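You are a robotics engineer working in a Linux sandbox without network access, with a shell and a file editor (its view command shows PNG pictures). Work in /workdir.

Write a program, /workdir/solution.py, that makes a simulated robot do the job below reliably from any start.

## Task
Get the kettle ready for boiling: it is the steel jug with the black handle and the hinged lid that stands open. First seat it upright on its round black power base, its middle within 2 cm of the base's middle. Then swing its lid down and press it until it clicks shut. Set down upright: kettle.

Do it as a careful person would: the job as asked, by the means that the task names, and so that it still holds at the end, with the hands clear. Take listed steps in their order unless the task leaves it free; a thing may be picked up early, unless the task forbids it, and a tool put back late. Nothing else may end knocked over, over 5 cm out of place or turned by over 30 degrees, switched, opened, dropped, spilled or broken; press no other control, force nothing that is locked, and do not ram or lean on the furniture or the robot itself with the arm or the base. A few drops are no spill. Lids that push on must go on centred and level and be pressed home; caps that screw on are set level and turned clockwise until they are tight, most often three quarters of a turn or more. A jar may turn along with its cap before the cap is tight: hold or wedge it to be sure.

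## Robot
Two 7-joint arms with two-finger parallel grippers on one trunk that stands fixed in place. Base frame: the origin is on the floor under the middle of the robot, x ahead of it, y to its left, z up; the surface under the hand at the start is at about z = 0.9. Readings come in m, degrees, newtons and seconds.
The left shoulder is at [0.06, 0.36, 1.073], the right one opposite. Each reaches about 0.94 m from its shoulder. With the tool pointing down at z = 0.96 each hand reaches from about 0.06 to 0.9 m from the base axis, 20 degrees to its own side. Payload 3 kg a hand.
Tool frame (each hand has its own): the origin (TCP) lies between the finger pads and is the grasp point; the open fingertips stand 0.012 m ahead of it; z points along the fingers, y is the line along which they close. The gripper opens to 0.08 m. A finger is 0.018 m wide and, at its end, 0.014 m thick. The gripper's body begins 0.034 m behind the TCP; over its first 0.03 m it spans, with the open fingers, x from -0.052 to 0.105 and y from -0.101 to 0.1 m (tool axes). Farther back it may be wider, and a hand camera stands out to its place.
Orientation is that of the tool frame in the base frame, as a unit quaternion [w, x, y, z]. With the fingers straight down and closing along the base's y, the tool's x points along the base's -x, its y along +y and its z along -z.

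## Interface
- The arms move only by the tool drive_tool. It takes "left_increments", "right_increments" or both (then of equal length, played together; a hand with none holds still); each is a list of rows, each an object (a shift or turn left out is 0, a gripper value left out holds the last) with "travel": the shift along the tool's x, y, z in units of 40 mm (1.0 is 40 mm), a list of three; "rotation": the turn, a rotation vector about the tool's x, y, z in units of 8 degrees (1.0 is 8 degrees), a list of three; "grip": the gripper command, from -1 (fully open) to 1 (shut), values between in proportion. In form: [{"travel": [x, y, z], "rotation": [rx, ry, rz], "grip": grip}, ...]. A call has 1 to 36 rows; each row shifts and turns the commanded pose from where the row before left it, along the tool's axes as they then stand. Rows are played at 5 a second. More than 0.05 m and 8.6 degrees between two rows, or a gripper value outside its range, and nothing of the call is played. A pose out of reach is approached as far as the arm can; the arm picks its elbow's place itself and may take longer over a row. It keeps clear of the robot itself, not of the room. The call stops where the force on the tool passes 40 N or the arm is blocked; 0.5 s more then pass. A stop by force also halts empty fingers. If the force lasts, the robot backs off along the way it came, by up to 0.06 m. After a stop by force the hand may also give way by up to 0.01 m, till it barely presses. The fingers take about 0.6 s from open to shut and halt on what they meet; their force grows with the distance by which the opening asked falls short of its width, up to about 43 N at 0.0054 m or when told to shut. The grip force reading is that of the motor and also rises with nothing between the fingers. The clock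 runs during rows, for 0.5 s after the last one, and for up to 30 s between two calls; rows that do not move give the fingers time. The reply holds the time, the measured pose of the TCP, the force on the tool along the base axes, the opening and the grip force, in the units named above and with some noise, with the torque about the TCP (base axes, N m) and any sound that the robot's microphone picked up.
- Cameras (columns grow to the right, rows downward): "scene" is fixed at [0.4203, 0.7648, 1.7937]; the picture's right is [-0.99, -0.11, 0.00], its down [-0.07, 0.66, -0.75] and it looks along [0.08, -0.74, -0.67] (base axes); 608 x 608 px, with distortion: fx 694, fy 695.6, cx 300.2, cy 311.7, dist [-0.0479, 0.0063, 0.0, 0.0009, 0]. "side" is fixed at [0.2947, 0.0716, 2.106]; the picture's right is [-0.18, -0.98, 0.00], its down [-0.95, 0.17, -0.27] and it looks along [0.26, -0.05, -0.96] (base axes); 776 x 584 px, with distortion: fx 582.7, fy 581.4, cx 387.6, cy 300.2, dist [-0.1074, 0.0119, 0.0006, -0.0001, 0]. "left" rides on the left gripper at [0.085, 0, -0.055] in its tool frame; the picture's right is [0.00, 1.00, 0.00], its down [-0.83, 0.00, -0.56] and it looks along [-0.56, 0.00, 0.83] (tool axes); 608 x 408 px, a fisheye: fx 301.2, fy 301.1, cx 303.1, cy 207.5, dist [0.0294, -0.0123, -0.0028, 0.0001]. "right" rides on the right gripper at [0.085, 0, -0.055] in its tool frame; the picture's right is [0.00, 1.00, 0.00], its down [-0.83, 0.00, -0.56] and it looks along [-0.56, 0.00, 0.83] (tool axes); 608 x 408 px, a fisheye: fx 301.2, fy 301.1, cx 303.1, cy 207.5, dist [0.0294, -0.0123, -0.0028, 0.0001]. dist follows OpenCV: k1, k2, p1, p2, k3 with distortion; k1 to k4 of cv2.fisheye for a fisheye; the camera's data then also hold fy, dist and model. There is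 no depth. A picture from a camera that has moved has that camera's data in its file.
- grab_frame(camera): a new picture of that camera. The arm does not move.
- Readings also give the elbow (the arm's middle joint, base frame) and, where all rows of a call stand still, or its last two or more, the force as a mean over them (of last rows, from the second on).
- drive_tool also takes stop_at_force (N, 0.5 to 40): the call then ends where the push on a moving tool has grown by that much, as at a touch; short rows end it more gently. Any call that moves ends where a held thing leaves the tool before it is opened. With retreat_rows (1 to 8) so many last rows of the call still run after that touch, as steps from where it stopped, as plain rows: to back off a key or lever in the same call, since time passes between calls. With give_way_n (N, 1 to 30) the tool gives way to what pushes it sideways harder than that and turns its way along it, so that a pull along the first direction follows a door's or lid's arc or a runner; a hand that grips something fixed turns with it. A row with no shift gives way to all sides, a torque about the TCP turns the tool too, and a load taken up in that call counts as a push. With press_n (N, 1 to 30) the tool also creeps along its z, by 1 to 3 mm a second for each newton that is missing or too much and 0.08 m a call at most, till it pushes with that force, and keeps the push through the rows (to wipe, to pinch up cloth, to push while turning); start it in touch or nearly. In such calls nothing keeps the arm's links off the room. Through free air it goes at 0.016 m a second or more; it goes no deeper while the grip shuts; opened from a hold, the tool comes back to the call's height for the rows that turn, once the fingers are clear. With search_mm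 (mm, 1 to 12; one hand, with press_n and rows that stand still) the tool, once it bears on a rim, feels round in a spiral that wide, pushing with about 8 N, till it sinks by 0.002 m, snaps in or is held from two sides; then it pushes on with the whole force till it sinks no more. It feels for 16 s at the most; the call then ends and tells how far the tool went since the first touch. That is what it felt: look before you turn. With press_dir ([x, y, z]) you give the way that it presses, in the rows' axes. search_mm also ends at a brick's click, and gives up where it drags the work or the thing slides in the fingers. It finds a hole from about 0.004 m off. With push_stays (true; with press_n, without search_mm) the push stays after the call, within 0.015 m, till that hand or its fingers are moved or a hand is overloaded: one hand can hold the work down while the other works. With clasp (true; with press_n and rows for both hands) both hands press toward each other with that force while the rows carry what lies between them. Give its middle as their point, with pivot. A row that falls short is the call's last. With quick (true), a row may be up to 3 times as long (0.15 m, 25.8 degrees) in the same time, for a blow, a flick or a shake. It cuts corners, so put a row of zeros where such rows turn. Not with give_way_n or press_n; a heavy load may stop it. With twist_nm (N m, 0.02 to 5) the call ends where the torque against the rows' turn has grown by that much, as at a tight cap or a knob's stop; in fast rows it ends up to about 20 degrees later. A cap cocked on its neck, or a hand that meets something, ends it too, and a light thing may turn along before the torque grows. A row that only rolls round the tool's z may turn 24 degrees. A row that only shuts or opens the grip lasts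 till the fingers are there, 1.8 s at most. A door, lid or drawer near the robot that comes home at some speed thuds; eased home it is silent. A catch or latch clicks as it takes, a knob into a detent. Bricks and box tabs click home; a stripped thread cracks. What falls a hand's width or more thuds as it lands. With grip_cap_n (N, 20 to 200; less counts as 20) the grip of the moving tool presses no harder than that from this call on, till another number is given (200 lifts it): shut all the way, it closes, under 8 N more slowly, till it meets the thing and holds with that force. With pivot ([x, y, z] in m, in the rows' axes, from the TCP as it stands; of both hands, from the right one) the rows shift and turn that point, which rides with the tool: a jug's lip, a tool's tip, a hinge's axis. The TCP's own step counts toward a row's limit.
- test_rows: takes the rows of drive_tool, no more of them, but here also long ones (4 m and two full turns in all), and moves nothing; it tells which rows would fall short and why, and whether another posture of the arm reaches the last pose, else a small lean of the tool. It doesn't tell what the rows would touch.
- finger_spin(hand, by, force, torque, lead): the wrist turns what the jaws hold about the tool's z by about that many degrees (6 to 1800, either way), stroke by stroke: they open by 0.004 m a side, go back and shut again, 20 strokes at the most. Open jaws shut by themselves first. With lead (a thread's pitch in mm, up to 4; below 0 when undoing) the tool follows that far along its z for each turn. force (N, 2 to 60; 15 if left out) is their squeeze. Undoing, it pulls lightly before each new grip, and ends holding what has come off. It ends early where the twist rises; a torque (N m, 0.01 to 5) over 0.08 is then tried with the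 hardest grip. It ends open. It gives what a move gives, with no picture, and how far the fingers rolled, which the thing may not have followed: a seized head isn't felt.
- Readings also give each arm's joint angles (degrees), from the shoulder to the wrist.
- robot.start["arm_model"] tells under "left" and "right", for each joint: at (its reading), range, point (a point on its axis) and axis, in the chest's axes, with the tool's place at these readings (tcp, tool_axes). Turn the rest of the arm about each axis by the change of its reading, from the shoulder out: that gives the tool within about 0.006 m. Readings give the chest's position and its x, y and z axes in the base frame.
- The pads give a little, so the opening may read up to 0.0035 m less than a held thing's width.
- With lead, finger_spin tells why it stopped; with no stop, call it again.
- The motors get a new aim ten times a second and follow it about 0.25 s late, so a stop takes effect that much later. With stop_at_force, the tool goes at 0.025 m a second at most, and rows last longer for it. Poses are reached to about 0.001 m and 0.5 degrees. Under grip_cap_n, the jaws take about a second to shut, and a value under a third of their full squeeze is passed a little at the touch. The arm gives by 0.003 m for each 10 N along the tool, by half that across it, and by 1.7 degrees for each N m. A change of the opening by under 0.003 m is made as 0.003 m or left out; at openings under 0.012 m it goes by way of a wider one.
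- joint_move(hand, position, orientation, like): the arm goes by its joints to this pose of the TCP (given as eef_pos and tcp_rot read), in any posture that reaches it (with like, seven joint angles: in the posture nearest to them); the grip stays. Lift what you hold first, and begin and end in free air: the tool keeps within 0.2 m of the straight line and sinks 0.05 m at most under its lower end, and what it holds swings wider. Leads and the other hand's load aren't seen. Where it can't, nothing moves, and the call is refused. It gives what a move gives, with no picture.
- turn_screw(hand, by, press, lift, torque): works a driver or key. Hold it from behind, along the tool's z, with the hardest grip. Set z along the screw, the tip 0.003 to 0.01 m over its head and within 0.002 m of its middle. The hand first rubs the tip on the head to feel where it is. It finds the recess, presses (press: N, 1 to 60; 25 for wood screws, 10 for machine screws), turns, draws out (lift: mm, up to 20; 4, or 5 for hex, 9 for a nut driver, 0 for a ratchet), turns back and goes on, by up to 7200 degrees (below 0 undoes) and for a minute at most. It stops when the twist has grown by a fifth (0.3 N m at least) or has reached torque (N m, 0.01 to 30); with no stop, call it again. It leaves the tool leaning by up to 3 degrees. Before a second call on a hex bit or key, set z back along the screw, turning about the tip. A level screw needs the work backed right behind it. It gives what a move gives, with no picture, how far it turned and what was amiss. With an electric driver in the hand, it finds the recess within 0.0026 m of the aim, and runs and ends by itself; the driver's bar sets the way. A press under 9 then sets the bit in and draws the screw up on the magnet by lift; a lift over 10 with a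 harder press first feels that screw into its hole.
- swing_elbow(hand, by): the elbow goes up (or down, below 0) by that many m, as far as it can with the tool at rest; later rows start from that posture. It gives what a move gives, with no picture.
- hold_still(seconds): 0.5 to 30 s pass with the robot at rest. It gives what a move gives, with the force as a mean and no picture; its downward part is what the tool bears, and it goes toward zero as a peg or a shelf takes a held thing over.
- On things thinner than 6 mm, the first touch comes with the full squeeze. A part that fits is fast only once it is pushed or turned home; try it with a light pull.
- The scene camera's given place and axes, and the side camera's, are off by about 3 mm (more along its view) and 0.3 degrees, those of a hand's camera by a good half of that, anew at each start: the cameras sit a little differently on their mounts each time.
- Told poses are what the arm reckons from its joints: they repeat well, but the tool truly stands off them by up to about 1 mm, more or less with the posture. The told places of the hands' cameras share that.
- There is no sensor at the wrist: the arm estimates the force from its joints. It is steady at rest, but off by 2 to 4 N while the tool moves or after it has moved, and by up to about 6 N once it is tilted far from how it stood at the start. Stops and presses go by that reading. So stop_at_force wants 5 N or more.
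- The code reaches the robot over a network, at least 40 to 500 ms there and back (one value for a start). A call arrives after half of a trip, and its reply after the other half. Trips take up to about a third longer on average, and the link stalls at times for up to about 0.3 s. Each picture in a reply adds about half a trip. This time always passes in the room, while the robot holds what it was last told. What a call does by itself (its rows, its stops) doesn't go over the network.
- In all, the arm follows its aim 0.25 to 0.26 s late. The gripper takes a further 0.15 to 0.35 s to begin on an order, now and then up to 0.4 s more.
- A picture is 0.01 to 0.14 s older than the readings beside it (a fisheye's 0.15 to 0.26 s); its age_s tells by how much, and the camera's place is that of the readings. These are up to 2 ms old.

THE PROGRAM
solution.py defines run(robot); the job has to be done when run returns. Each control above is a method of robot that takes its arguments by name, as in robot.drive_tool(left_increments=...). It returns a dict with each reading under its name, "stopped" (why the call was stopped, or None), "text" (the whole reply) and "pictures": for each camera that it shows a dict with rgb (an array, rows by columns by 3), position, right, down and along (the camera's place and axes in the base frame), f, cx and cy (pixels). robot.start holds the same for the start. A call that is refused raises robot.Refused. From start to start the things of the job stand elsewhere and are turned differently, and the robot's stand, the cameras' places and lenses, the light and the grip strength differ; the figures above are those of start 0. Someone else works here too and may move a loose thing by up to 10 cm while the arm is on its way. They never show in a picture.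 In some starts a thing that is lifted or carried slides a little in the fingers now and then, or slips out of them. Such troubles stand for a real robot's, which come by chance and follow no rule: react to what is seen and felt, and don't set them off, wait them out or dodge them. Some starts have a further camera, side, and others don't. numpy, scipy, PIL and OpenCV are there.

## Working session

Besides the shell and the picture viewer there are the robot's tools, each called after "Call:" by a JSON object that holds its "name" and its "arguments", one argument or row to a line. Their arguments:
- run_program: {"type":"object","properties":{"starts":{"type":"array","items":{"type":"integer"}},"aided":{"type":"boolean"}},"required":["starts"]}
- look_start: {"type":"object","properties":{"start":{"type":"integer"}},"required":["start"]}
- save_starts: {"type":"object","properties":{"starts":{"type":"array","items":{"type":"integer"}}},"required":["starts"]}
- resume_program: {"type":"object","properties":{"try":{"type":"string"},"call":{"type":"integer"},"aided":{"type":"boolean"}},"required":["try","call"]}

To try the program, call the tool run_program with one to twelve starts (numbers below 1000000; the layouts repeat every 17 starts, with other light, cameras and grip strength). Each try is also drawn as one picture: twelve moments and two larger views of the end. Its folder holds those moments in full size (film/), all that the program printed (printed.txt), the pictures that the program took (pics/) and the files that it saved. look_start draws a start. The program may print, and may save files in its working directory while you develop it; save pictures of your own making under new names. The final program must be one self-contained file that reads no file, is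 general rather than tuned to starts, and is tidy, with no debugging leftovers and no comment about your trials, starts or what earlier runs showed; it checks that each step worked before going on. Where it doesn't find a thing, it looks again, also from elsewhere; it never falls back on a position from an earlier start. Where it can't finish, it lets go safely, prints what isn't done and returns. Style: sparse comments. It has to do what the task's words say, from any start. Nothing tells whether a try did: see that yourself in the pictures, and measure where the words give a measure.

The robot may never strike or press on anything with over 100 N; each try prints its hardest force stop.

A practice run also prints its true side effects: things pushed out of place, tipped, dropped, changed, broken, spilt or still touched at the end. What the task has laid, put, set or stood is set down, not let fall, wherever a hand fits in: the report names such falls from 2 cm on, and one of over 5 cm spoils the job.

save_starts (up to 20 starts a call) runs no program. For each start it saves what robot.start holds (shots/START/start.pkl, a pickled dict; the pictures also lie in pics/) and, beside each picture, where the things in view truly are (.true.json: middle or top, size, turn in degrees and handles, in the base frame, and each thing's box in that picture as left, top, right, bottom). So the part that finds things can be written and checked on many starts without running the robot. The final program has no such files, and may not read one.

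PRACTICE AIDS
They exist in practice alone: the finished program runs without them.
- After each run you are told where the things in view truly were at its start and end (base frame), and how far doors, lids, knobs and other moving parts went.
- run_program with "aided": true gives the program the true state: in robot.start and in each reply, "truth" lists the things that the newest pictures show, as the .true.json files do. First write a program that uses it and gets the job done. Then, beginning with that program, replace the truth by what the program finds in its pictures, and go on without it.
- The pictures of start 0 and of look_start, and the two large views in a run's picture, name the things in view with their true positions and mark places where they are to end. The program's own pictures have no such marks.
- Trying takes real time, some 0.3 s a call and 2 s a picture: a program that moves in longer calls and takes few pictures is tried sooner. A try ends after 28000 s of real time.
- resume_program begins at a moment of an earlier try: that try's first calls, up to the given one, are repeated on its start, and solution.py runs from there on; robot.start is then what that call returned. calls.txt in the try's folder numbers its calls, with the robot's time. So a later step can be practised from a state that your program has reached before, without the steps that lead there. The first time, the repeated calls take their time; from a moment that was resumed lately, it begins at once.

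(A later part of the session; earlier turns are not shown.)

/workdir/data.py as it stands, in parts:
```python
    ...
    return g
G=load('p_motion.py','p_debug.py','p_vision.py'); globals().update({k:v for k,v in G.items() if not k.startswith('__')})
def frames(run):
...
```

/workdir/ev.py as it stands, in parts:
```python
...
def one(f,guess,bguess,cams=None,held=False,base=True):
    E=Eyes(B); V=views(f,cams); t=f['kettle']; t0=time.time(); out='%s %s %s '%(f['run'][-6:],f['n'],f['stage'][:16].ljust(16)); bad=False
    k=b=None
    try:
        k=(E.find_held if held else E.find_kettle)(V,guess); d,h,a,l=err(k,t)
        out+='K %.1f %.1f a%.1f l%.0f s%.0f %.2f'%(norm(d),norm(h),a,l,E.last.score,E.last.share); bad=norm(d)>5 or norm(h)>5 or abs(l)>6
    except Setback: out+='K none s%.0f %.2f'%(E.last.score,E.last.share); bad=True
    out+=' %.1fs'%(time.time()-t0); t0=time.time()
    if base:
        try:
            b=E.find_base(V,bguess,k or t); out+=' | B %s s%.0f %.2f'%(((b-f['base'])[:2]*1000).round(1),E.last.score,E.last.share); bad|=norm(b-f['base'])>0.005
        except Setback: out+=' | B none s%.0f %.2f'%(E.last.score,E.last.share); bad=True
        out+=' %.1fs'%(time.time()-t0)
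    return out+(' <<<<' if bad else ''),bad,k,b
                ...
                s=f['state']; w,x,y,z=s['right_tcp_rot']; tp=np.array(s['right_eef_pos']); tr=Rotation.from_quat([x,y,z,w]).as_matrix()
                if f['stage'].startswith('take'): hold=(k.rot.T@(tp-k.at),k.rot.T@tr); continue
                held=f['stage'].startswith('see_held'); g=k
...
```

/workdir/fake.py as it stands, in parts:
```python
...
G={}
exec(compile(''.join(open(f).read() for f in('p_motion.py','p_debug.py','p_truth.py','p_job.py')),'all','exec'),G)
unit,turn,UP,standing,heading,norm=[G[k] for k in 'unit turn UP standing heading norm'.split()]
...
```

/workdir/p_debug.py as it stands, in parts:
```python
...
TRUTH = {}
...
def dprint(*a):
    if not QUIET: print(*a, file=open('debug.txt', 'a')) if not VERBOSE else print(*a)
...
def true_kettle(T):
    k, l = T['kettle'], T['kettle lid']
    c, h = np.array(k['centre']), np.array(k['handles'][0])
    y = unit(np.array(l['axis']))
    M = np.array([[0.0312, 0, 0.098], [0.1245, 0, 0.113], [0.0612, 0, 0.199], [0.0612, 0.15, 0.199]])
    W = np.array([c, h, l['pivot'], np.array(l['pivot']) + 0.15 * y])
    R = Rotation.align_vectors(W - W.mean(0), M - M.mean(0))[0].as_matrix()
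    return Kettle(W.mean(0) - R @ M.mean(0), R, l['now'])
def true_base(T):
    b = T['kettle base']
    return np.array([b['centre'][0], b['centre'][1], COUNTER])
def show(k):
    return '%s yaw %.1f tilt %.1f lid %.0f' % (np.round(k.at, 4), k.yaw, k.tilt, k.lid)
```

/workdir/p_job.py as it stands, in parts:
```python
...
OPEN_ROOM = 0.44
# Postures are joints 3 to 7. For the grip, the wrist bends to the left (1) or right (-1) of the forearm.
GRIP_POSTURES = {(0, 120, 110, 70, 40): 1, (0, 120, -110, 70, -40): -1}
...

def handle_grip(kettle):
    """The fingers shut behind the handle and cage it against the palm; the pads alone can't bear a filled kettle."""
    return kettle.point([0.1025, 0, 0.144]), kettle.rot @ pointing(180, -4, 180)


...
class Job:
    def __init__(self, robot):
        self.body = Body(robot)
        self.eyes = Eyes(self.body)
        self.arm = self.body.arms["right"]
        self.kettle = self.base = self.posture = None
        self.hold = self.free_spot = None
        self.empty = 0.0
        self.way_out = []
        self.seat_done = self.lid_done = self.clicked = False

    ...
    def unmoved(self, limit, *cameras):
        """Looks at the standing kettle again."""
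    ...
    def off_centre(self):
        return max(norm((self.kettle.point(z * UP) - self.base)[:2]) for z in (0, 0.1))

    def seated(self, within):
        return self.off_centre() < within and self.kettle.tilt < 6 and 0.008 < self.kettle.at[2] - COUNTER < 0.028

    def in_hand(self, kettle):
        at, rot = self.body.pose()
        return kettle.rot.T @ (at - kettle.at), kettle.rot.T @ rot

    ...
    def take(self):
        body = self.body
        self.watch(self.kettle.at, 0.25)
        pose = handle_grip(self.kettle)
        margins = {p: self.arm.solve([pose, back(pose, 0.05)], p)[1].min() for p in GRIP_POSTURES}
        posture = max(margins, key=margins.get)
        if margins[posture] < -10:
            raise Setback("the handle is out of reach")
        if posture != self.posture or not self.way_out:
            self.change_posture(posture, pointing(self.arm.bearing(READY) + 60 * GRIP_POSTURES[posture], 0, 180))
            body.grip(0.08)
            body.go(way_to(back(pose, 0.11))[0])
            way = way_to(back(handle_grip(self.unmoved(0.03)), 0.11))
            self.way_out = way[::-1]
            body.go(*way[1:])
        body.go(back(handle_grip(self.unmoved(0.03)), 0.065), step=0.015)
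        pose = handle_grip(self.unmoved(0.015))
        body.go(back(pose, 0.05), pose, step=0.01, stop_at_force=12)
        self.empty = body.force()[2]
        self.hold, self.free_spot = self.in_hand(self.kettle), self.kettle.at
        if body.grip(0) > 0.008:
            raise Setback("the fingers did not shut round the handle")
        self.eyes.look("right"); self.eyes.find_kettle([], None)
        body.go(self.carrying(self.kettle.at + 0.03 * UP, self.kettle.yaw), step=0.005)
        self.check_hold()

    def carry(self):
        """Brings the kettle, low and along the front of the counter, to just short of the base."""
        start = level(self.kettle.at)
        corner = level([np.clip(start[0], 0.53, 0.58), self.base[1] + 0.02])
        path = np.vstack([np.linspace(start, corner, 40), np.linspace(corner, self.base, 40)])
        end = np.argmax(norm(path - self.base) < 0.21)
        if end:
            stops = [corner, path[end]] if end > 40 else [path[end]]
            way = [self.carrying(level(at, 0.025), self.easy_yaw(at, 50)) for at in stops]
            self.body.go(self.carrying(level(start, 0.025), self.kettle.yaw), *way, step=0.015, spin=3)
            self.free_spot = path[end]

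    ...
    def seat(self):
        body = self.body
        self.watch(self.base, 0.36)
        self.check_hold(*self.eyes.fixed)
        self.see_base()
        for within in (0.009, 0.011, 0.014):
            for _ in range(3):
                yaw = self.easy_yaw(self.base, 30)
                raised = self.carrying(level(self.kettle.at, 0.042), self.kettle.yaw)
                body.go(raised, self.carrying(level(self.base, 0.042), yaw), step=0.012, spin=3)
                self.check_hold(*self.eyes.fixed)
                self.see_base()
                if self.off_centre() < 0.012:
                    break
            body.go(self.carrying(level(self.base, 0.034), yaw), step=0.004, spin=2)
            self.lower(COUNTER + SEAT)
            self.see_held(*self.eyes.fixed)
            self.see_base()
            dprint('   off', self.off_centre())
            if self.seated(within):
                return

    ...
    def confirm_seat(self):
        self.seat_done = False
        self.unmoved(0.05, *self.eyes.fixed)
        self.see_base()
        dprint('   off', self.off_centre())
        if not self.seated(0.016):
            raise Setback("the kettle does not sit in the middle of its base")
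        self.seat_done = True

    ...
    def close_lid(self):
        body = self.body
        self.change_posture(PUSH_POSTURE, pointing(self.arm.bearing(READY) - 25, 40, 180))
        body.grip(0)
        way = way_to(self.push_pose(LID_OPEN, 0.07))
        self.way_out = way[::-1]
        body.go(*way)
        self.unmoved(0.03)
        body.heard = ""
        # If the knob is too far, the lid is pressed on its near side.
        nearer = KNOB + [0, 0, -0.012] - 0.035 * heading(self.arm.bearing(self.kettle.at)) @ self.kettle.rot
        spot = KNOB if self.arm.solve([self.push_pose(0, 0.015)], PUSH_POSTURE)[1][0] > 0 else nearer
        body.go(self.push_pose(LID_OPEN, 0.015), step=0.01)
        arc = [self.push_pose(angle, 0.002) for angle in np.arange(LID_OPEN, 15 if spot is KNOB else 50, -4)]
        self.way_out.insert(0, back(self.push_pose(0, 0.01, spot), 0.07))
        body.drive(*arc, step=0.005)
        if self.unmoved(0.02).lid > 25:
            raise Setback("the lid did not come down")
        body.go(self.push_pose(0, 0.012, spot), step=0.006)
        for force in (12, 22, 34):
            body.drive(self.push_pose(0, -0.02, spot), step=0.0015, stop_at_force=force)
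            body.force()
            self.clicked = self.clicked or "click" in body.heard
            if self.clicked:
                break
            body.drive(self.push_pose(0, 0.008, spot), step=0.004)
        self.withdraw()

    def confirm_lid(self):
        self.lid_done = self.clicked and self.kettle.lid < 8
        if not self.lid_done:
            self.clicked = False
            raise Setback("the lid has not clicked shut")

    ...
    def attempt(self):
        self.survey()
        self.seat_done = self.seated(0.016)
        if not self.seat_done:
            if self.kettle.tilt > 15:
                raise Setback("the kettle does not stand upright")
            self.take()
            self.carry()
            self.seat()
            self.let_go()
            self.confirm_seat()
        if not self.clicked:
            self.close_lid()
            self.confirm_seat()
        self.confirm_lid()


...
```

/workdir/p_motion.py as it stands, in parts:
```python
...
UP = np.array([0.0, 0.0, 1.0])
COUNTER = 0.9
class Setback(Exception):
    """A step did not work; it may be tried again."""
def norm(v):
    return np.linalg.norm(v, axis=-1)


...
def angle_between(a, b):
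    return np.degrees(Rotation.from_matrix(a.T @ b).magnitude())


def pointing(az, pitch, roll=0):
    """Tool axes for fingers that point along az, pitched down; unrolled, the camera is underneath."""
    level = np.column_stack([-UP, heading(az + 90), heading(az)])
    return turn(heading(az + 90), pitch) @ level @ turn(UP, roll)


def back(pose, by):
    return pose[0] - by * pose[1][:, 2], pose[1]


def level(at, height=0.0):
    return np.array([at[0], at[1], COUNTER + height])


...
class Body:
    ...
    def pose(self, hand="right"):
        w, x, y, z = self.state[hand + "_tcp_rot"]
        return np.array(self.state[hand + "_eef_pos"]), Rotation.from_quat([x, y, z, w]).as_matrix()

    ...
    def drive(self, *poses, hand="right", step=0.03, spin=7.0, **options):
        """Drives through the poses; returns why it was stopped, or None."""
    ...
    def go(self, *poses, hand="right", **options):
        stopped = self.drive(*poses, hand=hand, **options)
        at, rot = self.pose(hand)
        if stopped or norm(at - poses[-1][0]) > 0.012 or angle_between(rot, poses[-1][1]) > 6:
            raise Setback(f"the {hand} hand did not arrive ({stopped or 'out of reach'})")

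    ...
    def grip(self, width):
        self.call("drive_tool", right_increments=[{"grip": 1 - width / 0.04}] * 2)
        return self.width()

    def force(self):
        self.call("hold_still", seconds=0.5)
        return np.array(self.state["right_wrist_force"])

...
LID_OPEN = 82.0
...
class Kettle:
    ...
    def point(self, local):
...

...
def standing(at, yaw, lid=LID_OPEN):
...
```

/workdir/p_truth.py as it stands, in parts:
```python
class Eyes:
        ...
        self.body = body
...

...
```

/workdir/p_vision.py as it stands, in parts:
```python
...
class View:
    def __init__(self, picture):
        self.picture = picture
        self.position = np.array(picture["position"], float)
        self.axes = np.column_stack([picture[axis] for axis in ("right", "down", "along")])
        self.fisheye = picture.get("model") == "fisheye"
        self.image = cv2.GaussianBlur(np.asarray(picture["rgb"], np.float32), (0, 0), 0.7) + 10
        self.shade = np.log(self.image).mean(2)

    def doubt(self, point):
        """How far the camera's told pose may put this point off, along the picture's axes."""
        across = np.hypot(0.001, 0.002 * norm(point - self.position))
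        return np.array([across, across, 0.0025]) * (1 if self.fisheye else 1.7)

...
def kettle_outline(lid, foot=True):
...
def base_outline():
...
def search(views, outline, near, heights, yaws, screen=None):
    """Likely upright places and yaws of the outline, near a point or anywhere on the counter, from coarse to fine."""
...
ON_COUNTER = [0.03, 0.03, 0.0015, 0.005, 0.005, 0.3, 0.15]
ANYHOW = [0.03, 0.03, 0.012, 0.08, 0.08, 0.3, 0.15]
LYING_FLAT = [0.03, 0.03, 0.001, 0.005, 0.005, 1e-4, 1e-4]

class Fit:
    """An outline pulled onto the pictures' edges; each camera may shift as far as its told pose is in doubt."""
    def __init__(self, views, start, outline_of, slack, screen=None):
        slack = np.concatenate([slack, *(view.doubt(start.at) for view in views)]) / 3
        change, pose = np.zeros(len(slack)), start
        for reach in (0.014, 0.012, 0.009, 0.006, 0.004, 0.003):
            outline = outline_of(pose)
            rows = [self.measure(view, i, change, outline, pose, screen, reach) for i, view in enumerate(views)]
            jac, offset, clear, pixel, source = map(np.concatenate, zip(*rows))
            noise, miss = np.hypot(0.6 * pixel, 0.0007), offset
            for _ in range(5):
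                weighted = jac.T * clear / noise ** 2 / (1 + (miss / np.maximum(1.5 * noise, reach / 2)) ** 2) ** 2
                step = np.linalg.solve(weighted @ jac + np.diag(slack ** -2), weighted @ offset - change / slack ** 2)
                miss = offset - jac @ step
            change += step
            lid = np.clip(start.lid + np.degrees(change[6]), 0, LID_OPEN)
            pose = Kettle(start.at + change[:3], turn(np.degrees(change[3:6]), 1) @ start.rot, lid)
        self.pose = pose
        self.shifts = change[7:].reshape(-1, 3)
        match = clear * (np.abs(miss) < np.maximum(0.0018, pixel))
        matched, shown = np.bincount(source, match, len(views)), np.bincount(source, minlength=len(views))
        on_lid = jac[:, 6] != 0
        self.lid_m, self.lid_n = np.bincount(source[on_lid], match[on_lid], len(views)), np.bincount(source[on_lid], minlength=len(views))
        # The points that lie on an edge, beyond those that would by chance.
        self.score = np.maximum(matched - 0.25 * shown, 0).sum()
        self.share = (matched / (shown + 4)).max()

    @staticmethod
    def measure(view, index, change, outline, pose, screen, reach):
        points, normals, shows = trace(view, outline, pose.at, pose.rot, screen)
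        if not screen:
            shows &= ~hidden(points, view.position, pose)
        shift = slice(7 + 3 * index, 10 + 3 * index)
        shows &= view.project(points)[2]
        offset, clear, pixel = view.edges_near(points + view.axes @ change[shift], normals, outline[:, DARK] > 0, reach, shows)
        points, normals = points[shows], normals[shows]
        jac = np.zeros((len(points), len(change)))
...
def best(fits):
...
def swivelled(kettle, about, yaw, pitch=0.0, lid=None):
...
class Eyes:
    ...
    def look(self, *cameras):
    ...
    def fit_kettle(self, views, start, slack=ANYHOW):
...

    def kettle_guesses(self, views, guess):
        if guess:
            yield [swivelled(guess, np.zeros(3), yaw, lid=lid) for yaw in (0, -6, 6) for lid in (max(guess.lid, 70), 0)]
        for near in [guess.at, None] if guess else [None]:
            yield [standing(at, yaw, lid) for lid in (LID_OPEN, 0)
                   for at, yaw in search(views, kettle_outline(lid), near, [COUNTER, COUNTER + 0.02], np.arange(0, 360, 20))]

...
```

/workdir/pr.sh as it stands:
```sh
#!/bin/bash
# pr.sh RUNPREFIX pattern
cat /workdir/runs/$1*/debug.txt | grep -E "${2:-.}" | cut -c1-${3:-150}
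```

```bash
cd /workdir && python - <<'E'
s=open('p_vision.py').read()
s=s.replace('''        self.lid_m, self.lid_n = np.bincount(source[on_lid], match[on_lid], len(views)), np.bincount(source[on_lid], minlength=len(views))
''','''        lid_matched, lid_shown = np.bincount(source, match * on_lid, len(views)), np.bincount(source, on_lid, len(views))
''')
s=s.replace('''        self.share = (matched / (shown + 4)).max()
''','''        self.share = (matched / (shown + 4)).max()
        self.lid_share = (lid_matched / (lid_shown + 6)).max()
''')
s=s.replace('''LYING_FLAT = [0.03, 0.03, 0.001, 0.005, 0.005, 1e-4, 1e-4]''','''UNMOVED = [0.005, 0.005, 0.004, 0.03, 0.03, 0.06, 0.1]
LYING_FLAT = [0.03, 0.03, 0.001, 0.01, 0.01, 1e-4, 1e-4]''')
s=s.replace('''        self.shade = np.log(self.image).mean(2)
''','''        self.shade = np.log(self.image).mean(2)
        self.looseness = 1.0 if self.fisheye else 1.7
''').replace("* (1 if self.fisheye else 1.7)","* self.looseness")
a=s.index('    def kettle_guesses'); 
s=s[:a]+'''    def lid_up(self, views, kettle, expected):
        fit = self.fit_kettle(views, Kettle(kettle.at, kettle.rot, LID_OPEN - 3), UNMOVED)
        return fit.lid_share > (0.3 if expected else 0.45)

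    def kettle_guesses(self, views, guess):
        if guess:
            yield [guess]
        for near in [guess.at, None] if guess else [None]:
            for lid in (LID_OPEN, 0):
                places = search(views, kettle_outline(lid), near, [COUNTER, COUNTER + 0.02], np.arange(0, 360, 20))
                yield [standing(at, yaw, lid) for at, yaw in places]

    def find_kettle(self, views, guess):
        for starts in self.kettle_guesses(views, guess):
            kettle = best(self.fit_kettle(views, start) for start in starts).pose
            lid = max(kettle.lid, 75) if self.lid_up(views, kettle, kettle.lid > 40) else 0
            fit = self.last = best(self.fit_kettle(views, swivelled(kettle, np.zeros(3), yaw, lid=lid)) for yaw in (0, -5, 5, -10, 10))
            if fit.score > 35 and fit.share > 0.5:
                break
        else:
            raise Setback("the kettle is not in sight")
        kettle = fit.pose
        if abs(kettle.at[2] - COUNTER) < 0.006 and kettle.tilt < 2.5:
            fit = self.fit_kettle(views, standing(level(kettle.at), kettle.yaw, kettle.lid), ON_COUNTER)
        return fit.adopt(views)

    def find_held(self, views, guess):
        bar = np.array([0.123, 0, 0.147])
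        fit = best(self.fit_kettle(views, swivelled(guess, bar, yaw)) for yaw in (0, -6, 6, -12, 12, -19, 19, -26, 26))
        fit = self.last = best(self.fit_kettle(views, swivelled(fit.pose, bar, 0, pitch)) for pitch in (0, -4, 4))
        if fit.score < 20 or fit.share < 0.45 or norm(fit.pose.point(bar) - guess.point(bar)) > 0.03:
            raise Setback("the kettle is not in the hand as it should be")
        return fit.adopt(views)

    def find_base(self, views, guess, kettle):
        outline = base_outline()

        def fit_at(at):
            return Fit(views, standing(level(at), 0), lambda pose: outline, LYING_FLAT, kettle)

        for near in [None] if guess is None else [guess, None]:
            fit = self.last = best(fit_at(at) for at, _ in search(views, outline, near, [COUNTER], [0], kettle))
            if near is not None:
                stayed = fit_at(near)
                fit = self.last = stayed if stayed.score > fit.score - 3 else fit
            # Under the kettle, only a strip of its rim shows.
            covered = norm((fit.pose.at - kettle.at)[:2]) < 0.06 and kettle.at[2] > COUNTER + 0.007
            if (fit.score > 3 and fit.share > 0.3) if covered else (fit.score > 12 and fit.share > 0.45):
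                return level(fit.pose.at)
        raise Setback("the base is not in sight")
'''
s=s.replace('''    @staticmethod
    def measure(''','''    def adopt(self, views):
        """Moves the cameras to where they agree on this pose, so that what is found next is placed relative to it."""
        for view, shift in zip(views, self.shifts):
            view.position = view.position - view.axes @ shift
            view.looseness *= 0.6
        return self.pose

    @staticmethod
    def measure(''')
open('p_vision.py','w').write(s)
e=open('ev.py').read()
e=e.replace("bad|=norm(b-f['base'])>0.005","rel=((b-f['base'])-((k or t).at-t.at))[:2]; out+=' rel %s'%(rel*1000).round(1); bad|=norm(rel)>0.005")
e=e.replace("bad=norm(d)>5 or norm(h)>5","bad=norm(d)>7 or norm(h)>7")
e=e.replace("if f['stage'].startswith('take')","if r.startswith('009') and (f['stage'].startswith('close_lid')) or (i and f['stage']==last=='unmoved<close_lid'): continue\n                last=f['stage']\n                if r.startswith('009') and last.startswith('check_hold'): f['stage']='see_held'; hold=hold or (np.array([.1025,0,.144]),pointing(180,-4,180))\n                if f['stage'].startswith('take')")
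open('ev.py','w').write(e)
E
export OMP_NUM_THREADS=1; python ev.py runs right,left,scene v 009_start4 009_start8 010_start100 010_start108 > /tmp/a.txt & python ev.py runs right,left,scene v  010_start101 010_start102 010_start112 010_start113 > /tmp/b.txt; wait; cat /tmp/a.txt /tmp/b.txt | grep -E "B |<<<<"
```

```text
start4 031 see_held         K 3.8 1.7 a1.1 l-1 s158 0.71 0.3s | B [-2.4  0. ] s33 0.61 rel [-2.  -3.7] 0.1s
start4 038 see_held         K 3.0 2.3 a1.1 l-2 s116 0.66 0.3s | B [-0.4  1.6] s17 0.73 rel [-1.9 -1.1] 0.1s
start8 029 see_held         K 5.1 5.0 a0.8 l-3 s140 0.70 0.3s | B [-5.6 -3.1] s46 0.70 rel [-1.2 -2.1] 0.1s
start8 036 see_held         K 6.6 6.1 a0.4 l0 s95 0.59 0.3s | B [-6.3 -1.8] s22 0.72 rel [-0.  -1.8] 0.1s
art100 001 survey<attempt   K 1.9 1.3 a0.3 l0 s129 0.70 2.3s | B [0.9 0.1] s33 0.67 rel [0.3 0.9] 0.1s
art100 036 see_held<check_h K 2.1 2.1 a0.2 l-0 s152 0.72 0.3s | B [-0.3  2.7] s18 0.51 rel [-0.6  1.1] 0.1s
art100 043 see_held<check_h K 4.4 2.3 a1.3 l0 s69 0.68 0.3s | B [ 0.5 -1.8] s10 0.55 rel [ 1.6 -0.8] 0.1s
art100 055 see_held<seat    K 5.0 1.7 a1.5 l0 s93 0.67 0.3s | B [-0.2 -1. ] s11 0.52 rel [2.  0.3] 0.1s
art100 063 unmoved<confirm_ K 1.7 1.9 a0.4 l-3 s91 0.57 0.2s | B [0.6 1.2] s12 0.40 rel [0.4 0.4] 0.1s
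art100 068 survey<attempt   K 1.3 2.2 a0.4 l-2 s98 0.59 0.2s | B [ 1.3 -1.4] s18 0.59 rel [ 2.1 -2.3] 0.1s
art100 076 unmoved<take     K 4.6 14.9 a5.2 l0 s66 0.60 0.1s <<<<
art108 001 survey<attempt   K 1.2 1.0 a0.3 l0 s132 0.80 2.3s | B [ 0.7 -1. ] s47 0.75 rel [0.9 0.1] 0.1s
art108 035 see_held<check_h K 3.1 1.4 a0.7 l0 s77 0.63 0.3s | B [-3.1 -0.9] s23 0.56 rel [-1.5  1.4] 0.1s
art108 042 see_held<check_h K 1.6 2.3 a0.6 l-1 s68 0.69 0.3s | B [-2.2 -0.8] s17 0.66 rel [-1.2 -2. ] 0.1s
art108 057 see_held<seat    K 2.6 2.0 a0.5 l0 s68 0.69 0.3s | B [-3.1  0.3] s15 0.61 rel [-0.7 -0.8] 0.1s
art108 064 unmoved<confirm_ K 2.6 2.0 a0.3 l0 s86 0.68 0.2s | B [-3.2  0.2] s23 0.72 rel [-0.6 -0.2] 0.1s
art108 092 unmoved<confirm_ K 5.8 5.2 a0.2 l0 s91 0.65 0.2s | B [-1.1  1.2] s17 0.53 rel [ 1.8 -3.1] 0.1s
art101 001 survey<attempt   K 1.9 1.9 a0.0 l0 s152 0.62 2.4s | B [ 1.1 -2.7] s46 0.71 rel [ 0.7 -1. ] 0.1s
art101 034 see_held<check_h K 3.2 2.9 a1.0 l-4 s141 0.70 0.3s | B [-0.9 -1.5] s46 0.78 rel [ 0.2 -2. ] 0.1s
art101 041 see_held<check_h K 3.1 2.5 a0.6 l0 s106 0.73 0.3s | B [-1.6 -1.6] s22 0.76 rel [0.5 0.6] 0.1s
art101 051 see_held<seat    K 1.9 2.4 a0.7 l0 s117 0.75 0.3s | B [-1.7 -1.1] s23 0.69 rel [-1.  -0.8] 0.1s
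art101 058 unmoved<confirm_ K 1.8 1.9 a0.3 l0 s152 0.79 0.2s | B [-1.2 -0.3] s33 0.73 rel [-0.5 -0.1] 0.1s
art101 083 unmoved<confirm_ K 4.0 4.5 a0.7 l2 s128 0.77 0.2s | B [-1.4  0.2] s26 0.64 rel [ 0.  -0.1] 0.1s
art102 001 survey<attempt   K 0.4 0.4 a0.2 l-1 s112 0.61 2.4s | B [-0.5  0.4] s39 0.68 rel [-0.7  0.1] 0.1s
art102 033 see_held<check_h K 3.1 1.8 a0.4 l-1 s102 0.64 0.3s | B [-2.1  2.7] s36 0.75 rel [-0.2  0.4] 0.1s
art102 039 see_held<check_h K 3.7 1.9 a0.6 l-3 s106 0.74 0.3s | B [-2.2  2.5] s23 0.77 rel [-0.8 -0.8] 0.1s
art102 048 see_held<seat    K 3.3 2.6 a0.3 l-2 s119 0.73 0.3s | B [-2.5  2.8] s23 0.71 rel [-1.5 -0.3] 0.1s
art102 054 unmoved<confirm_ K 4.2 3.0 a0.4 l-2 s148 0.74 0.2s | B [-1.9  3.5] s31 0.70 rel [-1.  -0.5] 0.1s
art102 078 unmoved<confirm_ K 4.1 3.9 a0.6 l0 s142 0.73 0.2s | B [-0.2  3.2] s25 0.68 rel [-0.7 -0.4] 0.1s
art112 001 survey<attempt   K 2.9 2.8 a0.2 l0 s168 0.72 2.5s | B [-4.  -2.1] s64 0.88 rel [-2.  0.] 0.2s
art112 034 see_held<check_h K 5.6 3.0 a1.3 l-3 s143 0.73 0.3s | B [-5.3  2.5] s52 0.80 rel [-1.4 -1.4] 0.1s
art112 041 see_held<check_h K 5.0 3.5 a0.8 l0 s94 0.59 0.3s | B [-5.4  0.7] s27 0.80 rel [-0.7 -1. ] 0.1s
art112 051 see_held<seat    K 4.5 3.6 a0.6 l0 s116 0.63 0.3s | B [-5.3  0.7] s23 0.67 rel [-0.8  0.8] 0.1s
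art112 058 unmoved<confirm_ K 5.2 3.9 a0.7 l-0 s119 0.64 0.2s | B [-4.3  2.1] s32 0.74 rel [ 0.2 -0.5] 0.1s
art112 083 unmoved<confirm_ K 3.6 5.4 a1.2 l1 s117 0.64 0.2s | B [-4.  0.] s22 0.69 rel [-0.3  0.1] 0.1s
art113 001 survey<attempt   K 1.8 0.9 a0.4 l-1 s154 0.72 2.3s | B [0.2 0.6] s45 0.75 rel [1.9 1.2] 0.1s
art113 034 see_held<check_h K 0.9 1.0 a0.8 l-4 s91 0.66 0.3s | B [-1.1  2.1] s38 0.76 rel [-1.8  1.6] 0.1s
art113 041 see_held<check_h K 2.0 1.7 a0.2 l-2 s101 0.75 0.3s | B [-0.6  1.9] s12 0.65 rel [0.8 0.8] 0.1s
art113 058 see_held<seat    K 1.4 1.7 a0.5 l-3 s99 0.75 0.3s | B [0.1 3.4] s9 0.41 rel [0.8 2.4] 0.1s
art113 064 see_held<check_h K 1.7 2.3 a0.2 l-2 s106 0.74 0.3s | B [-1.2  2.8] s11 0.58 rel [-0.8  1.2] 0.1s
art113 076 see_held<seat    K 1.4 1.6 a0.5 l-3 s100 0.75 0.3s | B [1.3 3.3] s10 0.41 rel [2.4 3. ] 0.1s
art113 084 unmoved<confirm_ K 1.9 2.1 a0.3 l-3 s128 0.77 0.2s | B [-0.9  1.8] s17 0.65 rel [0.1 0.2] 0.1s
art113 112 unmoved<confirm_ K 3.6 3.0 a0.4 l1 s133 0.74 0.2s | B [-0.  3.] s20 0.54 rel [ 0.7 -0.5] 0.1s
```

```bash
cd /workdir && python - <<'E'
j=open('p_job.py').read()
def rep(a,b):
    global j
    assert a in j,a
    j=j.replace(a,b)
rep('''def handle_grip(kettle):
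    """The fingers shut behind the handle and cage it against the palm; the pads alone can't bear a filled kettle."""
    return kettle.point([0.1025, 0, 0.144]), kettle.rot @ pointing(180, -4, 180)
''','''def handle_grip(kettle):
    """The fingers shut behind the handle and cage it against the palm; the pads alone can't bear a filled kettle."""
    return kettle.point([0.1005, 0, 0.144]), kettle.rot @ pointing(180, -4, 180)
''')
rep('''        self.empty = 0.0
''','''        self.empty = self.deeper = 0.0
        self.seatings = 0
''')
rep('''    def seated(self, within):
        return self.off_centre() < within and self.kettle.tilt < 6 and 0.008 < self.kettle.at[2] - COUNTER < 0.028
''','''    def seated(self, within=None):
        """A cord that lies across the base raises and tilts the kettle a little."""
        within = within or (0.02 if self.clicked or self.seatings > 1 else 0.016)
        return self.off_centre() < within and self.kettle.tilt < 11 and 0.007 < self.kettle.at[2] - COUNTER < 0.033
''')
rep('''        body.go(back(pose, 0.05), pose, step=0.01, stop_at_force=12)
        self.empty = body.force()[2]
        self.hold, self.free_spot = self.in_hand(self.kettle), self.kettle.at
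        if body.grip(0) > 0.008:
            raise Setback("the fingers did not shut round the handle")
        self.eyes.look("right"); self.eyes.find_kettle([], None)
''','''        body.drive(back(pose, 0.05), back(pose, -self.deeper), step=0.01, stop_at_force=12)
        self.empty = body.force()[2]
        self.hold, self.free_spot = self.in_hand(self.kettle), self.kettle.at
        if norm(handle_grip(self.unmoved(0.02))[0] - body.pose()[0]) > 0.012:
            raise Setback("the handle is not between the fingers")
        if body.grip(0) > 0.008:
            self.deeper = 0.004
            raise Setback("the fingers did not shut round the handle")
''')
rep("level(at, 0.025)","level(at, CARRY)"); rep("level(start, 0.025)","level(start, CARRY)")
j=j.replace("0.042","HOVER")
rep("# Postures are","# Heights of the held kettle's foot over the counter.\nCARRY, HOVER = 0.03, 0.042\n# Postures are")
rep("self.kettle.at + 0.03 * UP","self.kettle.at + CARRY * UP")
rep("for within in (0.009, 0.011, 0.014):","self.seatings += 1\n        for within in (0.009, 0.012, 0.015):")
rep("if not self.seated(0.016):","if not self.seated():")
rep("self.seat_done = self.seated(0.016)","self.seat_done = self.seated()")
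rep('''        if self.unmoved(0.02).lid > 25:
''','''        if self.eyes.lid_up(self.eyes.look("right", "left"), self.kettle, expected=False):
''')
rep("self.clicked and self.kettle.lid < 8","self.clicked and self.kettle.lid < 12")
open('p_job.py','w').write(j)
E
cat > p_trace.py <<'E'


def _wrap(name):
    inner = getattr(Eyes, name)
    def outer(self, views, *args):
        try:
            out = inner(self, views, *args)
        except Setback:
            dprint('  ', name, 'FAILED s%.0f %.2f' % (self.last.score, self.last.share)); raise
        text = '   %s %s s%.0f %.2f' % (name[5:], out.round(4)[:2] if name == 'find_base' else show(out), self.last.score, self.last.share)
        if 'kettle lid' in TRUTH and 'kettle base' in TRUTH:
            if name == 'find_base': text += ' ERR %s' % ((out - true_base(TRUTH))[:2] * 1000).round(1)
            else:
                t = true_kettle(TRUTH); text += ' ERR %s a%.1f l%.0f' % (((out.at - t.at) * 1000).round(1), angle_between(out.rot, t.rot), out.lid - t.lid)
        dprint(text)
        return out
    setattr(Eyes, name, outer)
for _n in ('find_kettle', 'find_held', 'find_base'): _wrap(_n)


E
cat > build.sh <<'E'
#!/bin/bash
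cd /workdir
if [ $1 = vision ]; then cat p_motion.py p_debug.py p_vision.py p_trace.py p_job.py > solution.py; else cat p_motion.py p_debug.py p_truth.py p_job.py > solution.py; fi
python -c "import ast;ast.parse(open('solution.py').read())"
E
cat >> p_truth.py <<'E'
Eyes.lid_up = lambda self, views, kettle, expected: self.find_kettle(views).lid > 25
E
sed -i 's/(0.0*,0.0*)/&/' fake.py; grep -n SHIFT fake.py | head -3; ./build.sh truth; python fake.py all 2>&1 | tail -18; ./build.sh vision
```

```text
9:SHIFT={0:(0,0),1:(.05,-.1),2:(0,-.05),3:(0,0),4:(.05,-.05),5:(0,-.1),6:(-.05,-.1),7:(0,0),8:(0,-.1),9:(-.05,-.05),10:(0,0),11:(-.1,-.15),12:(0,-.05),13:(-.05,-.05),14:(0,0),15:(.05,-.05),16:(-.05,-.1)}
47:        s.o=np.array([*SHIFT[n%17],0]);s.held=None;s.worst={};s.moves=[];s.rng=rng
0 None K[0.49 0.18] B[ 0.87 -0.16] t=96 lid=0 OK {'wall': (0.029, 'close_lid<attempt', 85)}
1 None K[0.7  0.02] B[ 0.83 -0.27] t=92 lid=0 OK {}
2 None K[0.58 0.08] B[ 0.76 -0.29] t=91 lid=0 OK {}
3 None K[0.62 0.28] B[ 0.61 -0.23] t=93 lid=0 OK {}
4 None K[0.62 0.26] B[ 0.95 -0.15] t=101 lid=0 OK {}
5 None K[ 0.46 -0.14] B[ 0.85 -0.11] t=92 lid=0 OK {}
6 None K[0.4  0.12] B[ 0.85 -0.17] t=95 lid=0 OK {}
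7 None K[0.52 0.25] B[ 0.81 -0.07] t=95 lid=0 OK {}
8 None K[0.44 0.02] B[ 0.72 -0.3 ] t=90 lid=0 OK {}
9 None K[0.49 0.16] B[ 0.74 -0.04] t=88 lid=0 OK {}
10 None K[0.65 0.32] B[ 0.81 -0.06] t=96 lid=0 OK {'jug': (-0.001, 'carry<attempt', 30)}
11 None K[0.5  0.17] B[ 0.73 -0.24] t=92 lid=0 OK {}
12 None K[0.57 0.27] B[ 0.72 -0.28] t=95 lid=0 OK {}
13 None K[ 0.52 -0.13] B[ 0.76 -0.3 ] t=91 lid=0 OK {}
14 None K[0.63 0.24] B[ 0.85 -0.  ] t=94 lid=0 OK {}
15 None K[0.5 0.2] B[ 0.88 -0.23] t=99 lid=0 OK {}
16 None K[ 0.5  -0.11] B[ 0.79 -0.27] t=92 lid=0 OK {}
```

```bash
cd /workdir && sed -i 's/10:(0,0),11/10:(.05,0),11/' fake.py
```

```text
(no output)
```

Call:
{"name": "run_program", "arguments": {
  "starts": [200,201,202],
  "aided": true
}}

```text
start 200: the program ran to its end; ended at 102 s after 73 calls; force stops 0; side effects: none; picture: runs/011_start200/film.png
truly, at the start (base frame, m): kettle middle [0.516, -0.166, 0.998], turned -90.0 degrees; kettle base middle [0.756, -0.301, 0.911], turned 83.0 degrees; kettle lid middle [0.517, -0.187, 1.156], turned to 82.0 degrees (shut 0.0, open 82.0); last sliding hook middle [0.897, -0.26, 1.317], slid to 0.0 (shut -0.025, open 0.025); corkscrew middle [0.887, -0.26, 1.206], turned -90.0 degrees; right corkscrew wing middle [0.887, -0.282, 1.168], turned to -0.0 degrees (shut 0.0, open 130.0); corkscrew frame middle [0.887, -0.26, 1.166], slid to -0.0 (shut 0.0, open 0.03); left corkscrew wing middle [0.887, -0.238, 1.168], turned to -0.0 degrees (shut 0.0, open 130.0); seventh sliding hook middle [0.897, -0.17, 1.317], slid to 0.0 (shut -0.025, open 0.025); tap spout middle [0.787, -0.59, 1.062], turned to 0.0 degrees (shut -50.0, open 50.0)
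truly, at the end (base frame, m): kettle middle [0.73, -0.318, 1.014], turned -145.0 degrees; kettle base middle [0.756, -0.301, 0.911], turned 83.0 degrees; kettle lid middle [0.753, -0.302, 1.115], turned to -0.0 degrees (shut 0.0, open 82.0); vacuum jug stopper middle [0.75, 0.155, 1.128], turned -90.0 degrees
truly, parts that move: kettle lid turns from 0 (shut) to 82 (open) degrees: 82 at the start, -0 to 82 on the way, -0 at the end; last sliding hook slides from -25 (shut) to 25 (open) mm: 0 at the start, 0 to 0 on the way, 0 at the end; right corkscrew wing turns from 0 (shut) to 130 (open) degrees: -0 at the start, -0 to -0 on the way, -0 at the end; corkscrew frame slides from 0 (shut) to 30 (open) mm: -0 at the start, -0 to -0 on the way, -0 at the end; left corkscrew wing turns from 0 (shut) to 130 (open) degrees: -0 at the start, -0 to -0 on the way, -0 at the end; seventh sliding hook slides from -25 (shut) to 25 (open) mm: 0 at the start, 0 to 0 on the way, 0 at the end; tap spout turns from -50 (shut) to 50 (open) degrees: 0 at the start, 0 to 0 on the way, 0 at the end; kettle switch turns from 0 (shut) to 14 (open) degrees: 0 at the start, 0 to 0 on the way, 0 at the end
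The kettle is seated on its base and its lid has clicked shut.

start 201: the program ran to its end; ended at 133 s after 76 calls; force stops 0; side effects: none; picture: runs/011_start201/film.png
truly, at the start (base frame, m): kettle middle [0.634, 0.204, 0.998], turned -90.0 degrees; kettle base middle [0.854, -0.004, 0.911], turned -3.0 degrees; kettle lid middle [0.635, 0.183, 1.156], turned to 82.0 degrees (shut 0.0, open 82.0); snaps glass middle [0.799, 0.44, 1.509], turned -98.0 degrees; snaps glass middle [0.804, 0.371, 1.509], turned -87.0 degrees; snaps glass middle [0.802, 0.301, 1.509], turned -90.0 degrees; snaps glass middle [0.801, 0.233, 1.509], turned -84.0 degrees; vacuum jug stopper middle [0.8, 0.205, 1.128], turned -90.0 degrees; snaps glass middle [0.804, 0.158, 1.509], turned -104.0 degrees; kitchen roll middle [0.8, 0.62, 1.026], turned -90.0 degrees; pot holder middle [0.938, 0.45, 1.143], its own corners [[0.94, 0.45, 1.03], [0.939, 0.337, 1.143], [0.938, 0.45, 1.256], [0.935, 0.563, 1.143]], 11% lying open
truly, at the end (base frame, m): kettle middle [0.834, -0.029, 1.014], turned -127.0 degrees; kettle base middle [0.854, -0.004, 0.911], turned -3.0 degrees; kettle lid middle [0.851, -0.007, 1.115], turned to -0.0 degrees (shut 0.0, open 82.0); snaps glass middle [0.804, 0.371, 1.509], turned -87.0 degrees; snaps glass middle [0.802, 0.301, 1.509], turned -90.0 degrees; snaps glass middle [0.799, 0.44, 1.509], turned -98.0 degrees; snaps glass middle [0.801, 0.233, 1.509], turned -84.0 degrees
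truly, parts that move: kettle lid turns from 0 (shut) to 82 (open) degrees: 82 at the start, -0 to 82 on the way, -0 at the end; kettle switch turns from 0 (shut) to 14 (open) degrees: 0 at the start, 0 to 0 on the way, 0 at the end; left corkscrew wing turns from 0 (shut) to 130 (open) degrees: -0 at the start, -0 to -0 on the way, -0 at the end; dishwasher dial turns from 0 (shut) to 120 (open) degrees: 0 at the start, 0 to 0 on the way, 0 at the end; corkscrew frame slides from 0 (shut) to 30 (open) mm: -0 at the start, -0 to -0 on the way, -0 at the end; right corkscrew wing turns from 0 (shut) to 130 (open) degrees: -0 at the start, -0 to -0 on the way, -0 at the end; sixth sliding hook slides from -25 (shut) to 25 (open) mm: 0 at the start, 0 to 0 on the way, 0 at the end; fifth sliding hook slides from -25 (shut) to 25 (open) mm: 0 at the start, 0 to 0 on the way, 0 at the end
The kettle is seated on its base and its lid has clicked shut.

start 202: the program ran to its end; ended at 167 s after 115 calls; force stops 1, the hardest at 40 N; side effects: none; picture: runs/011_start202/film.png
truly, at the start (base frame, m): kettle middle [0.505, 0.164, 0.998], turned -90.0 degrees; kettle base middle [0.877, -0.229, 0.916], turned -13.0 degrees; kettle lid middle [0.506, 0.142, 1.156], turned to 82.0 degrees (shut 0.0, open 82.0)
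truly, at the end (base frame, m): kettle middle [0.858, -0.267, 1.02], turned -141.0 degrees; kettle base middle [0.877, -0.23, 0.916], turned -13.0 degrees; kettle lid middle [0.877, -0.263, 1.122], turned to -0.0 degrees (shut 0.0, open 82.0)
truly, parts that move: kettle lid turns from 0 (shut) to 82 (open) degrees: 82 at the start, -0 to 82 on the way, -0 at the end; kettle switch turns from 0 (shut) to 14 (open) degrees: 0 at the start, 0 to 0 on the way, 0 at the end; dishwasher dial turns from 0 (shut) to 120 (open) degrees: 0 at the start, 0 to 0 on the way, 0 at the end; tap spout turns from -50 (shut) to 50 (open) degrees: 0 at the start, 0 to 0 on the way, 0 at the end; right corkscrew wing turns from 0 (shut) to 130 (open) degrees: -0 at the start, -0 to -0 on the way, -0 at the end; corkscrew frame slides from 0 (shut) to 30 (open) mm: -0 at the start, -0 to -0 on the way, -0 at the end; left corkscrew wing turns from 0 (shut) to 130 (open) degrees: -0 at the start, -0 to -0 on the way, -0 at the end; hot tap turns from 0 (shut) to 90 (open) degrees: 0 at the start, 0 to 0 on the way, 0 at the end
Setback: the right hand did not arrive (out of reach)
Setback: the kettle does not sit in the middle of its base
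The kettle is seated on its base and its lid has clicked shut.
```

```bash
cd /workdir; ./pr.sh 011_start202 "." 135 | grep -v " hold 1\| hold [0-9]" | tail -n +22 | head -120
```

```text
      driv 50.4 F [4.5, -0.8, -1.0] w 0.0799 0.0
  r let_go<recover 52.7 [ 0.604 -0.393  1.028] e 1 0 F [6 1 1] q -27,24,-1,121,87,107,38
  r withdraw<recover 56.3 [ 0.442 -0.395  1.32 ] e 2 0 F [ 6  0 -1] q -31,-25,-8,139,88,114,70
   kettle [ 0.6742 -0.2157  0.9002] yaw -115.4 tilt 0.1 lid 82 s166 0.69 ERR [-1.9  1.3  0.3] a0.3 l-0
   base [ 0.8775 -0.2296] s26 0.53 ERR [ 0.5 -0.6]
  l watch<take 61.0 [0.43 0.18 1.35] e 0 0 F [3 2 1] q 27,-32,-4,114,9,83,-35
      driv 62.1 F [6.9, 0.1, 1.6] w 0.0799 0.2
  r take<attempt 63.2 [ 0.44  -0.406  1.319] e 1 0 F [4 0 1] q -36,-32,-5,142,87,104,71
   kettle [ 0.6735 -0.2155  0.9004] yaw -115.7 tilt 0.0 lid 82 s101 0.66 ERR [-2.6  1.5  0.5] a0.1 l0
  r take<attempt 67.3 [ 0.582 -0.405  1.038] e 1 0 F [ 4  0 -1] q -29,13,-0,132,89,95,35
   kettle [ 0.6741 -0.2164  0.8997] yaw -115.6 tilt 0.1 lid 81 s127 0.74 ERR [-2.1  0.5 -0.2] a0.2 l-1
  r take<attempt 69.5 [ 0.602 -0.366  1.038] e 1 0 F [ 5  0 -1] q -26,13,2,132,94,91,35
   kettle [ 0.6741 -0.2159  0.8999] yaw -115.6 tilt 0.1 lid 81 s129 0.76 ERR [-2.   1.1  0. ] a0.2 l-1
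  r take<attempt 73.8 [ 0.63  -0.307  1.044] e 0 0 F [ 4 -1  1] q -21,14,6,130,100,86,35
   kettle [ 0.6738 -0.217   0.8997] yaw -115.6 tilt 0.0 lid 81 s104 0.74 ERR [-2.4 -0.1 -0.2] a0.1 l-1
      ! drive_tool stopped in row 2 (right hand): the force on the tool passed its limit at 40 N (the readings are from after the stop)
      driv 77.5 F [1.4, -0.7, -0.1] w 0.0 21.9
      ! drive_tool None ['stops so far: 1, the hardest at 40 N']
  r take<attempt 80.4 [ 0.63  -0.307  1.074] e 1 1 F [  7  -1 -14] q -21,10,6,131,101,86,38
      ! hold_still None ['stops so far: 1, the hardest at 40 N']
   held [ 0.6884 -0.2166  0.9305] yaw -122.5 tilt 2.6 lid 81 s93 0.70 ERR [-1.3  1.3 -0. ] a0.6 l-1
   hold [ 0.1016 -0.0007  0.1485] [-0.6  2.4  7. ]
      ! drive_tool None ['stops so far: 1, the hardest at 40 N']
  l watch<seat 84.0 [0.43 0.18 1.35] e 1 0 F [-1 -1  1] q 23,-38,-0,121,9,72,-21
      ! hold_still None ['stops so far: 1, the hardest at 40 N']
   held [ 0.6907 -0.2153  0.9315] yaw -122.4 tilt 3.2 lid 79 s187 0.71 ERR [1.  2.6 1. ] a1.2 l-3
   hold [ 0.1023 -0.0016  0.1486] [-0.8  1.7  6.7]
   base [ 0.8785 -0.2288] s28 0.51 ERR [1.5 0.2]
      ! drive_tool None ['stops so far: 1, the hardest at 40 N']
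  r seat<attempt 91.2 [ 0.798 -0.291  1.091] e 1 1 F [  3  -1 -13] q -13,24,10,106,118,59,42
      ! hold_still None ['stops so far: 1, the hardest at 40 N']
   held [ 0.8764 -0.2298  0.9416] yaw -141.4 tilt 0.9 lid 80 s147 0.66 ERR [-0.5  1.5 -0.2] a0.3 l-1
   hold [ 0.1023 -0.0011  0.1481] [-0.6  2.9  7.2]
   base [ 0.8808 -0.2355] s19 0.73 ERR [ 3.8 -6.5]
      ! drive_tool None ['stops so far: 1, the hardest at 40 N']
  r seat<attempt 96.1 [ 0.801 -0.299  1.082] e 0 0 F [  5   0 -14] q -14,26,10,105,117,61,41
      ! drive_tool stopped in row 8 (right hand): the force on the tool changed by as much as was asked; the commanded pose now lies on
  r lower<seat 98.4 [ 0.801 -0.299  1.074] e 16 1 F [ 4 -2 -9] q -14,27,10,105,118,63,39
      ! hold_still None ['stops so far: 1, the hardest at 40 N']
      ! drive_tool None ['stops so far: 1, the hardest at 40 N']
  r lower<seat 100.6 [ 0.8   -0.3    1.072] e 1 0 F [ 5 -2 -6] q -14,27,10,105,118,63,39
      ! hold_still None ['stops so far: 1, the hardest at 40 N']
      ! drive_tool None ['stops so far: 1, the hardest at 40 N']
  r lower<seat 102.7 [ 0.8   -0.299  1.072] e 2 0 F [ 5 -3 -2] q -14,27,10,105,118,63,38
      ! hold_still None ['stops so far: 1, the hardest at 40 N']
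      ! drive_tool None ['stops so far: 1, the hardest at 40 N']
  r lower<seat 104.9 [ 0.8   -0.3    1.071] e 2 0 F [ 2 -5  0] q -14,27,10,105,118,63,38
      ! hold_still None ['stops so far: 1, the hardest at 40 N']
   held [ 0.8832 -0.2346  0.9254] yaw -140.7 tilt 1.3 lid 81 s143 0.69 ERR [-0.4  0.1 -0.2] a0.2 l-1
   hold [ 0.1022 -0.0012  0.1477] [-0.8  3.1  7.1]
   base [ 0.8782 -0.2323] s20 0.68 ERR [ 1.2 -3.3]
   off 0.005475449401608495
      ! drive_tool None ['stops so far: 1, the hardest at 40 N']
      driv 110.7 F [3.8, -5.1, 1.7] w 0.0799 0.0
      ! drive_tool None ['stops so far: 1, the hardest at 40 N']
  r let_go<attempt 113.8 [ 0.739 -0.365  1.062] e 3 2 F [ 3 -2  2] q -20,20,7,117,114,71,38
   kettle [ 0.8842 -0.2332  0.9258] yaw -140.7 tilt 7.9 lid 81 s187 0.75 ERR [ 0.4  1.3 -0. ] a0.3 l-1
   base [ 0.8771 -0.2289] s20 0.57 ERR [0.1 0.1]
   off 0.018003996760958707
SETBACK the kettle does not sit in the middle of its base
      ! drive_tool None ['stops so far: 1, the hardest at 40 N']
  r withdraw<recover 119.6 [ 0.44  -0.367  1.32 ] e 0 0 F [ 6 -1  0] q -27,-51,-2,154,97,76,75
   kettle [ 0.8845 -0.2332  0.9274] yaw -141.0 tilt 7.4 lid 82 s155 0.65 ERR [0.6 1.4 1.6] a0.5 l0
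   base [ 0.8804 -0.2343] s21 0.71 ERR [ 3.4 -5.3]
      ! drive_tool None ['stops so far: 1, the hardest at 40 N']
  r change_posture<close_lid 123.4 [ 0.4  -0.2   1.37] e 0 0 F [ 4 -1  1] q -20,-70,21,155,113,58,91
      ! joint_move None ['stops so far: 1, the hardest at 40 N']
  r change_posture<close_lid 129.6 [ 0.4  -0.2   1.37] e 1 0 F [ 2 -2 -1] q 35,-53,0,136,-32,56,-137
      ! drive_tool None ['stops so far: 1, the hardest at 40 N']
      driv 131.6 F [2.1, -2.0, -1.1] w 0.0 22.5
      ! drive_tool None ['stops so far: 1, the hardest at 40 N']
  r close_lid<attempt 136.1 [ 0.744 -0.367  1.206] e 2 0 F [ 1 -2  0] q 24,2,-27,117,-35,7,-141
   kettle [ 0.8835 -0.2352  0.9237] yaw -140.5 tilt 7.4 lid 82 s61 0.58 ERR [-0.3 -0.6 -2.1] a0.4 l-0
      ! drive_tool None ['stops so far: 1, the hardest at 40 N']
  r close_lid<attempt 139.1 [ 0.788 -0.335  1.197] e 1 0 F [ 2 -2  2] q 23,11,-24,109,-30,8,-142
      ! drive_tool None ['stops so far: 1, the hardest at 40 N']
  r close_lid<attempt 146.9 [ 0.865 -0.268  1.188] e 1 0 F [ 2 -4  1] q 22,26,-20,88,-24,16,-141
      ! drive_tool None ['stops so far: 1, the hardest at 40 N']
  r close_lid<attempt 149.2 [ 0.878 -0.257  1.177] e 0 1 F [ 0 -2  0] q 22,29,-20,85,-25,15,-140
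      ! drive_tool stopped in row 13 (right hand): the force on the tool changed by as much as was asked; the commanded pose now lies o
  r close_lid<attempt 152.6 [ 0.877 -0.255  1.168] e 23 0 F [ 1 -4  3] q 22,30,-19,85,-25,14,-140
      ! hold_still None ['stops so far: 1, the hardest at 40 N']
      ! drive_tool None ['stops so far: 1, the hardest at 40 N']
  r close_lid<attempt 154.9 [ 0.878 -0.256  1.172] e 2 1 F [ 1 -3  1] q 22,30,-19,84,-25,16,-140
      ! drive_tool stopped in row 18 (right hand): the force on the tool changed by as much as was asked; the commanded pose now lies o
  r close_lid<attempt 159.2 [ 0.877 -0.254  1.165] e 20 1 F [ 1 -2  4] q 22,30,-20,86,-26,14,-138
      ! hold_still None ['stops so far: 1, the hardest at 40 N']
      ! drive_tool None ['stops so far: 1, the hardest at 40 N']
  r withdraw<close_lid 165.3 [ 0.442 -0.367  1.321] e 2 1 F [ 2 -2  0] q 25,-60,-16,148,-44,44,-141
   kettle [ 0.8865 -0.2362  0.926 ] yaw -141.2 tilt 7.1 lid 1 s176 0.66 ERR [ 2.6 -1.7  0.4] a1.1 l1
   base [ 0.8812 -0.2358] s24 0.75 ERR [ 4.2 -5.8]
   off 0.012473859565688231
```

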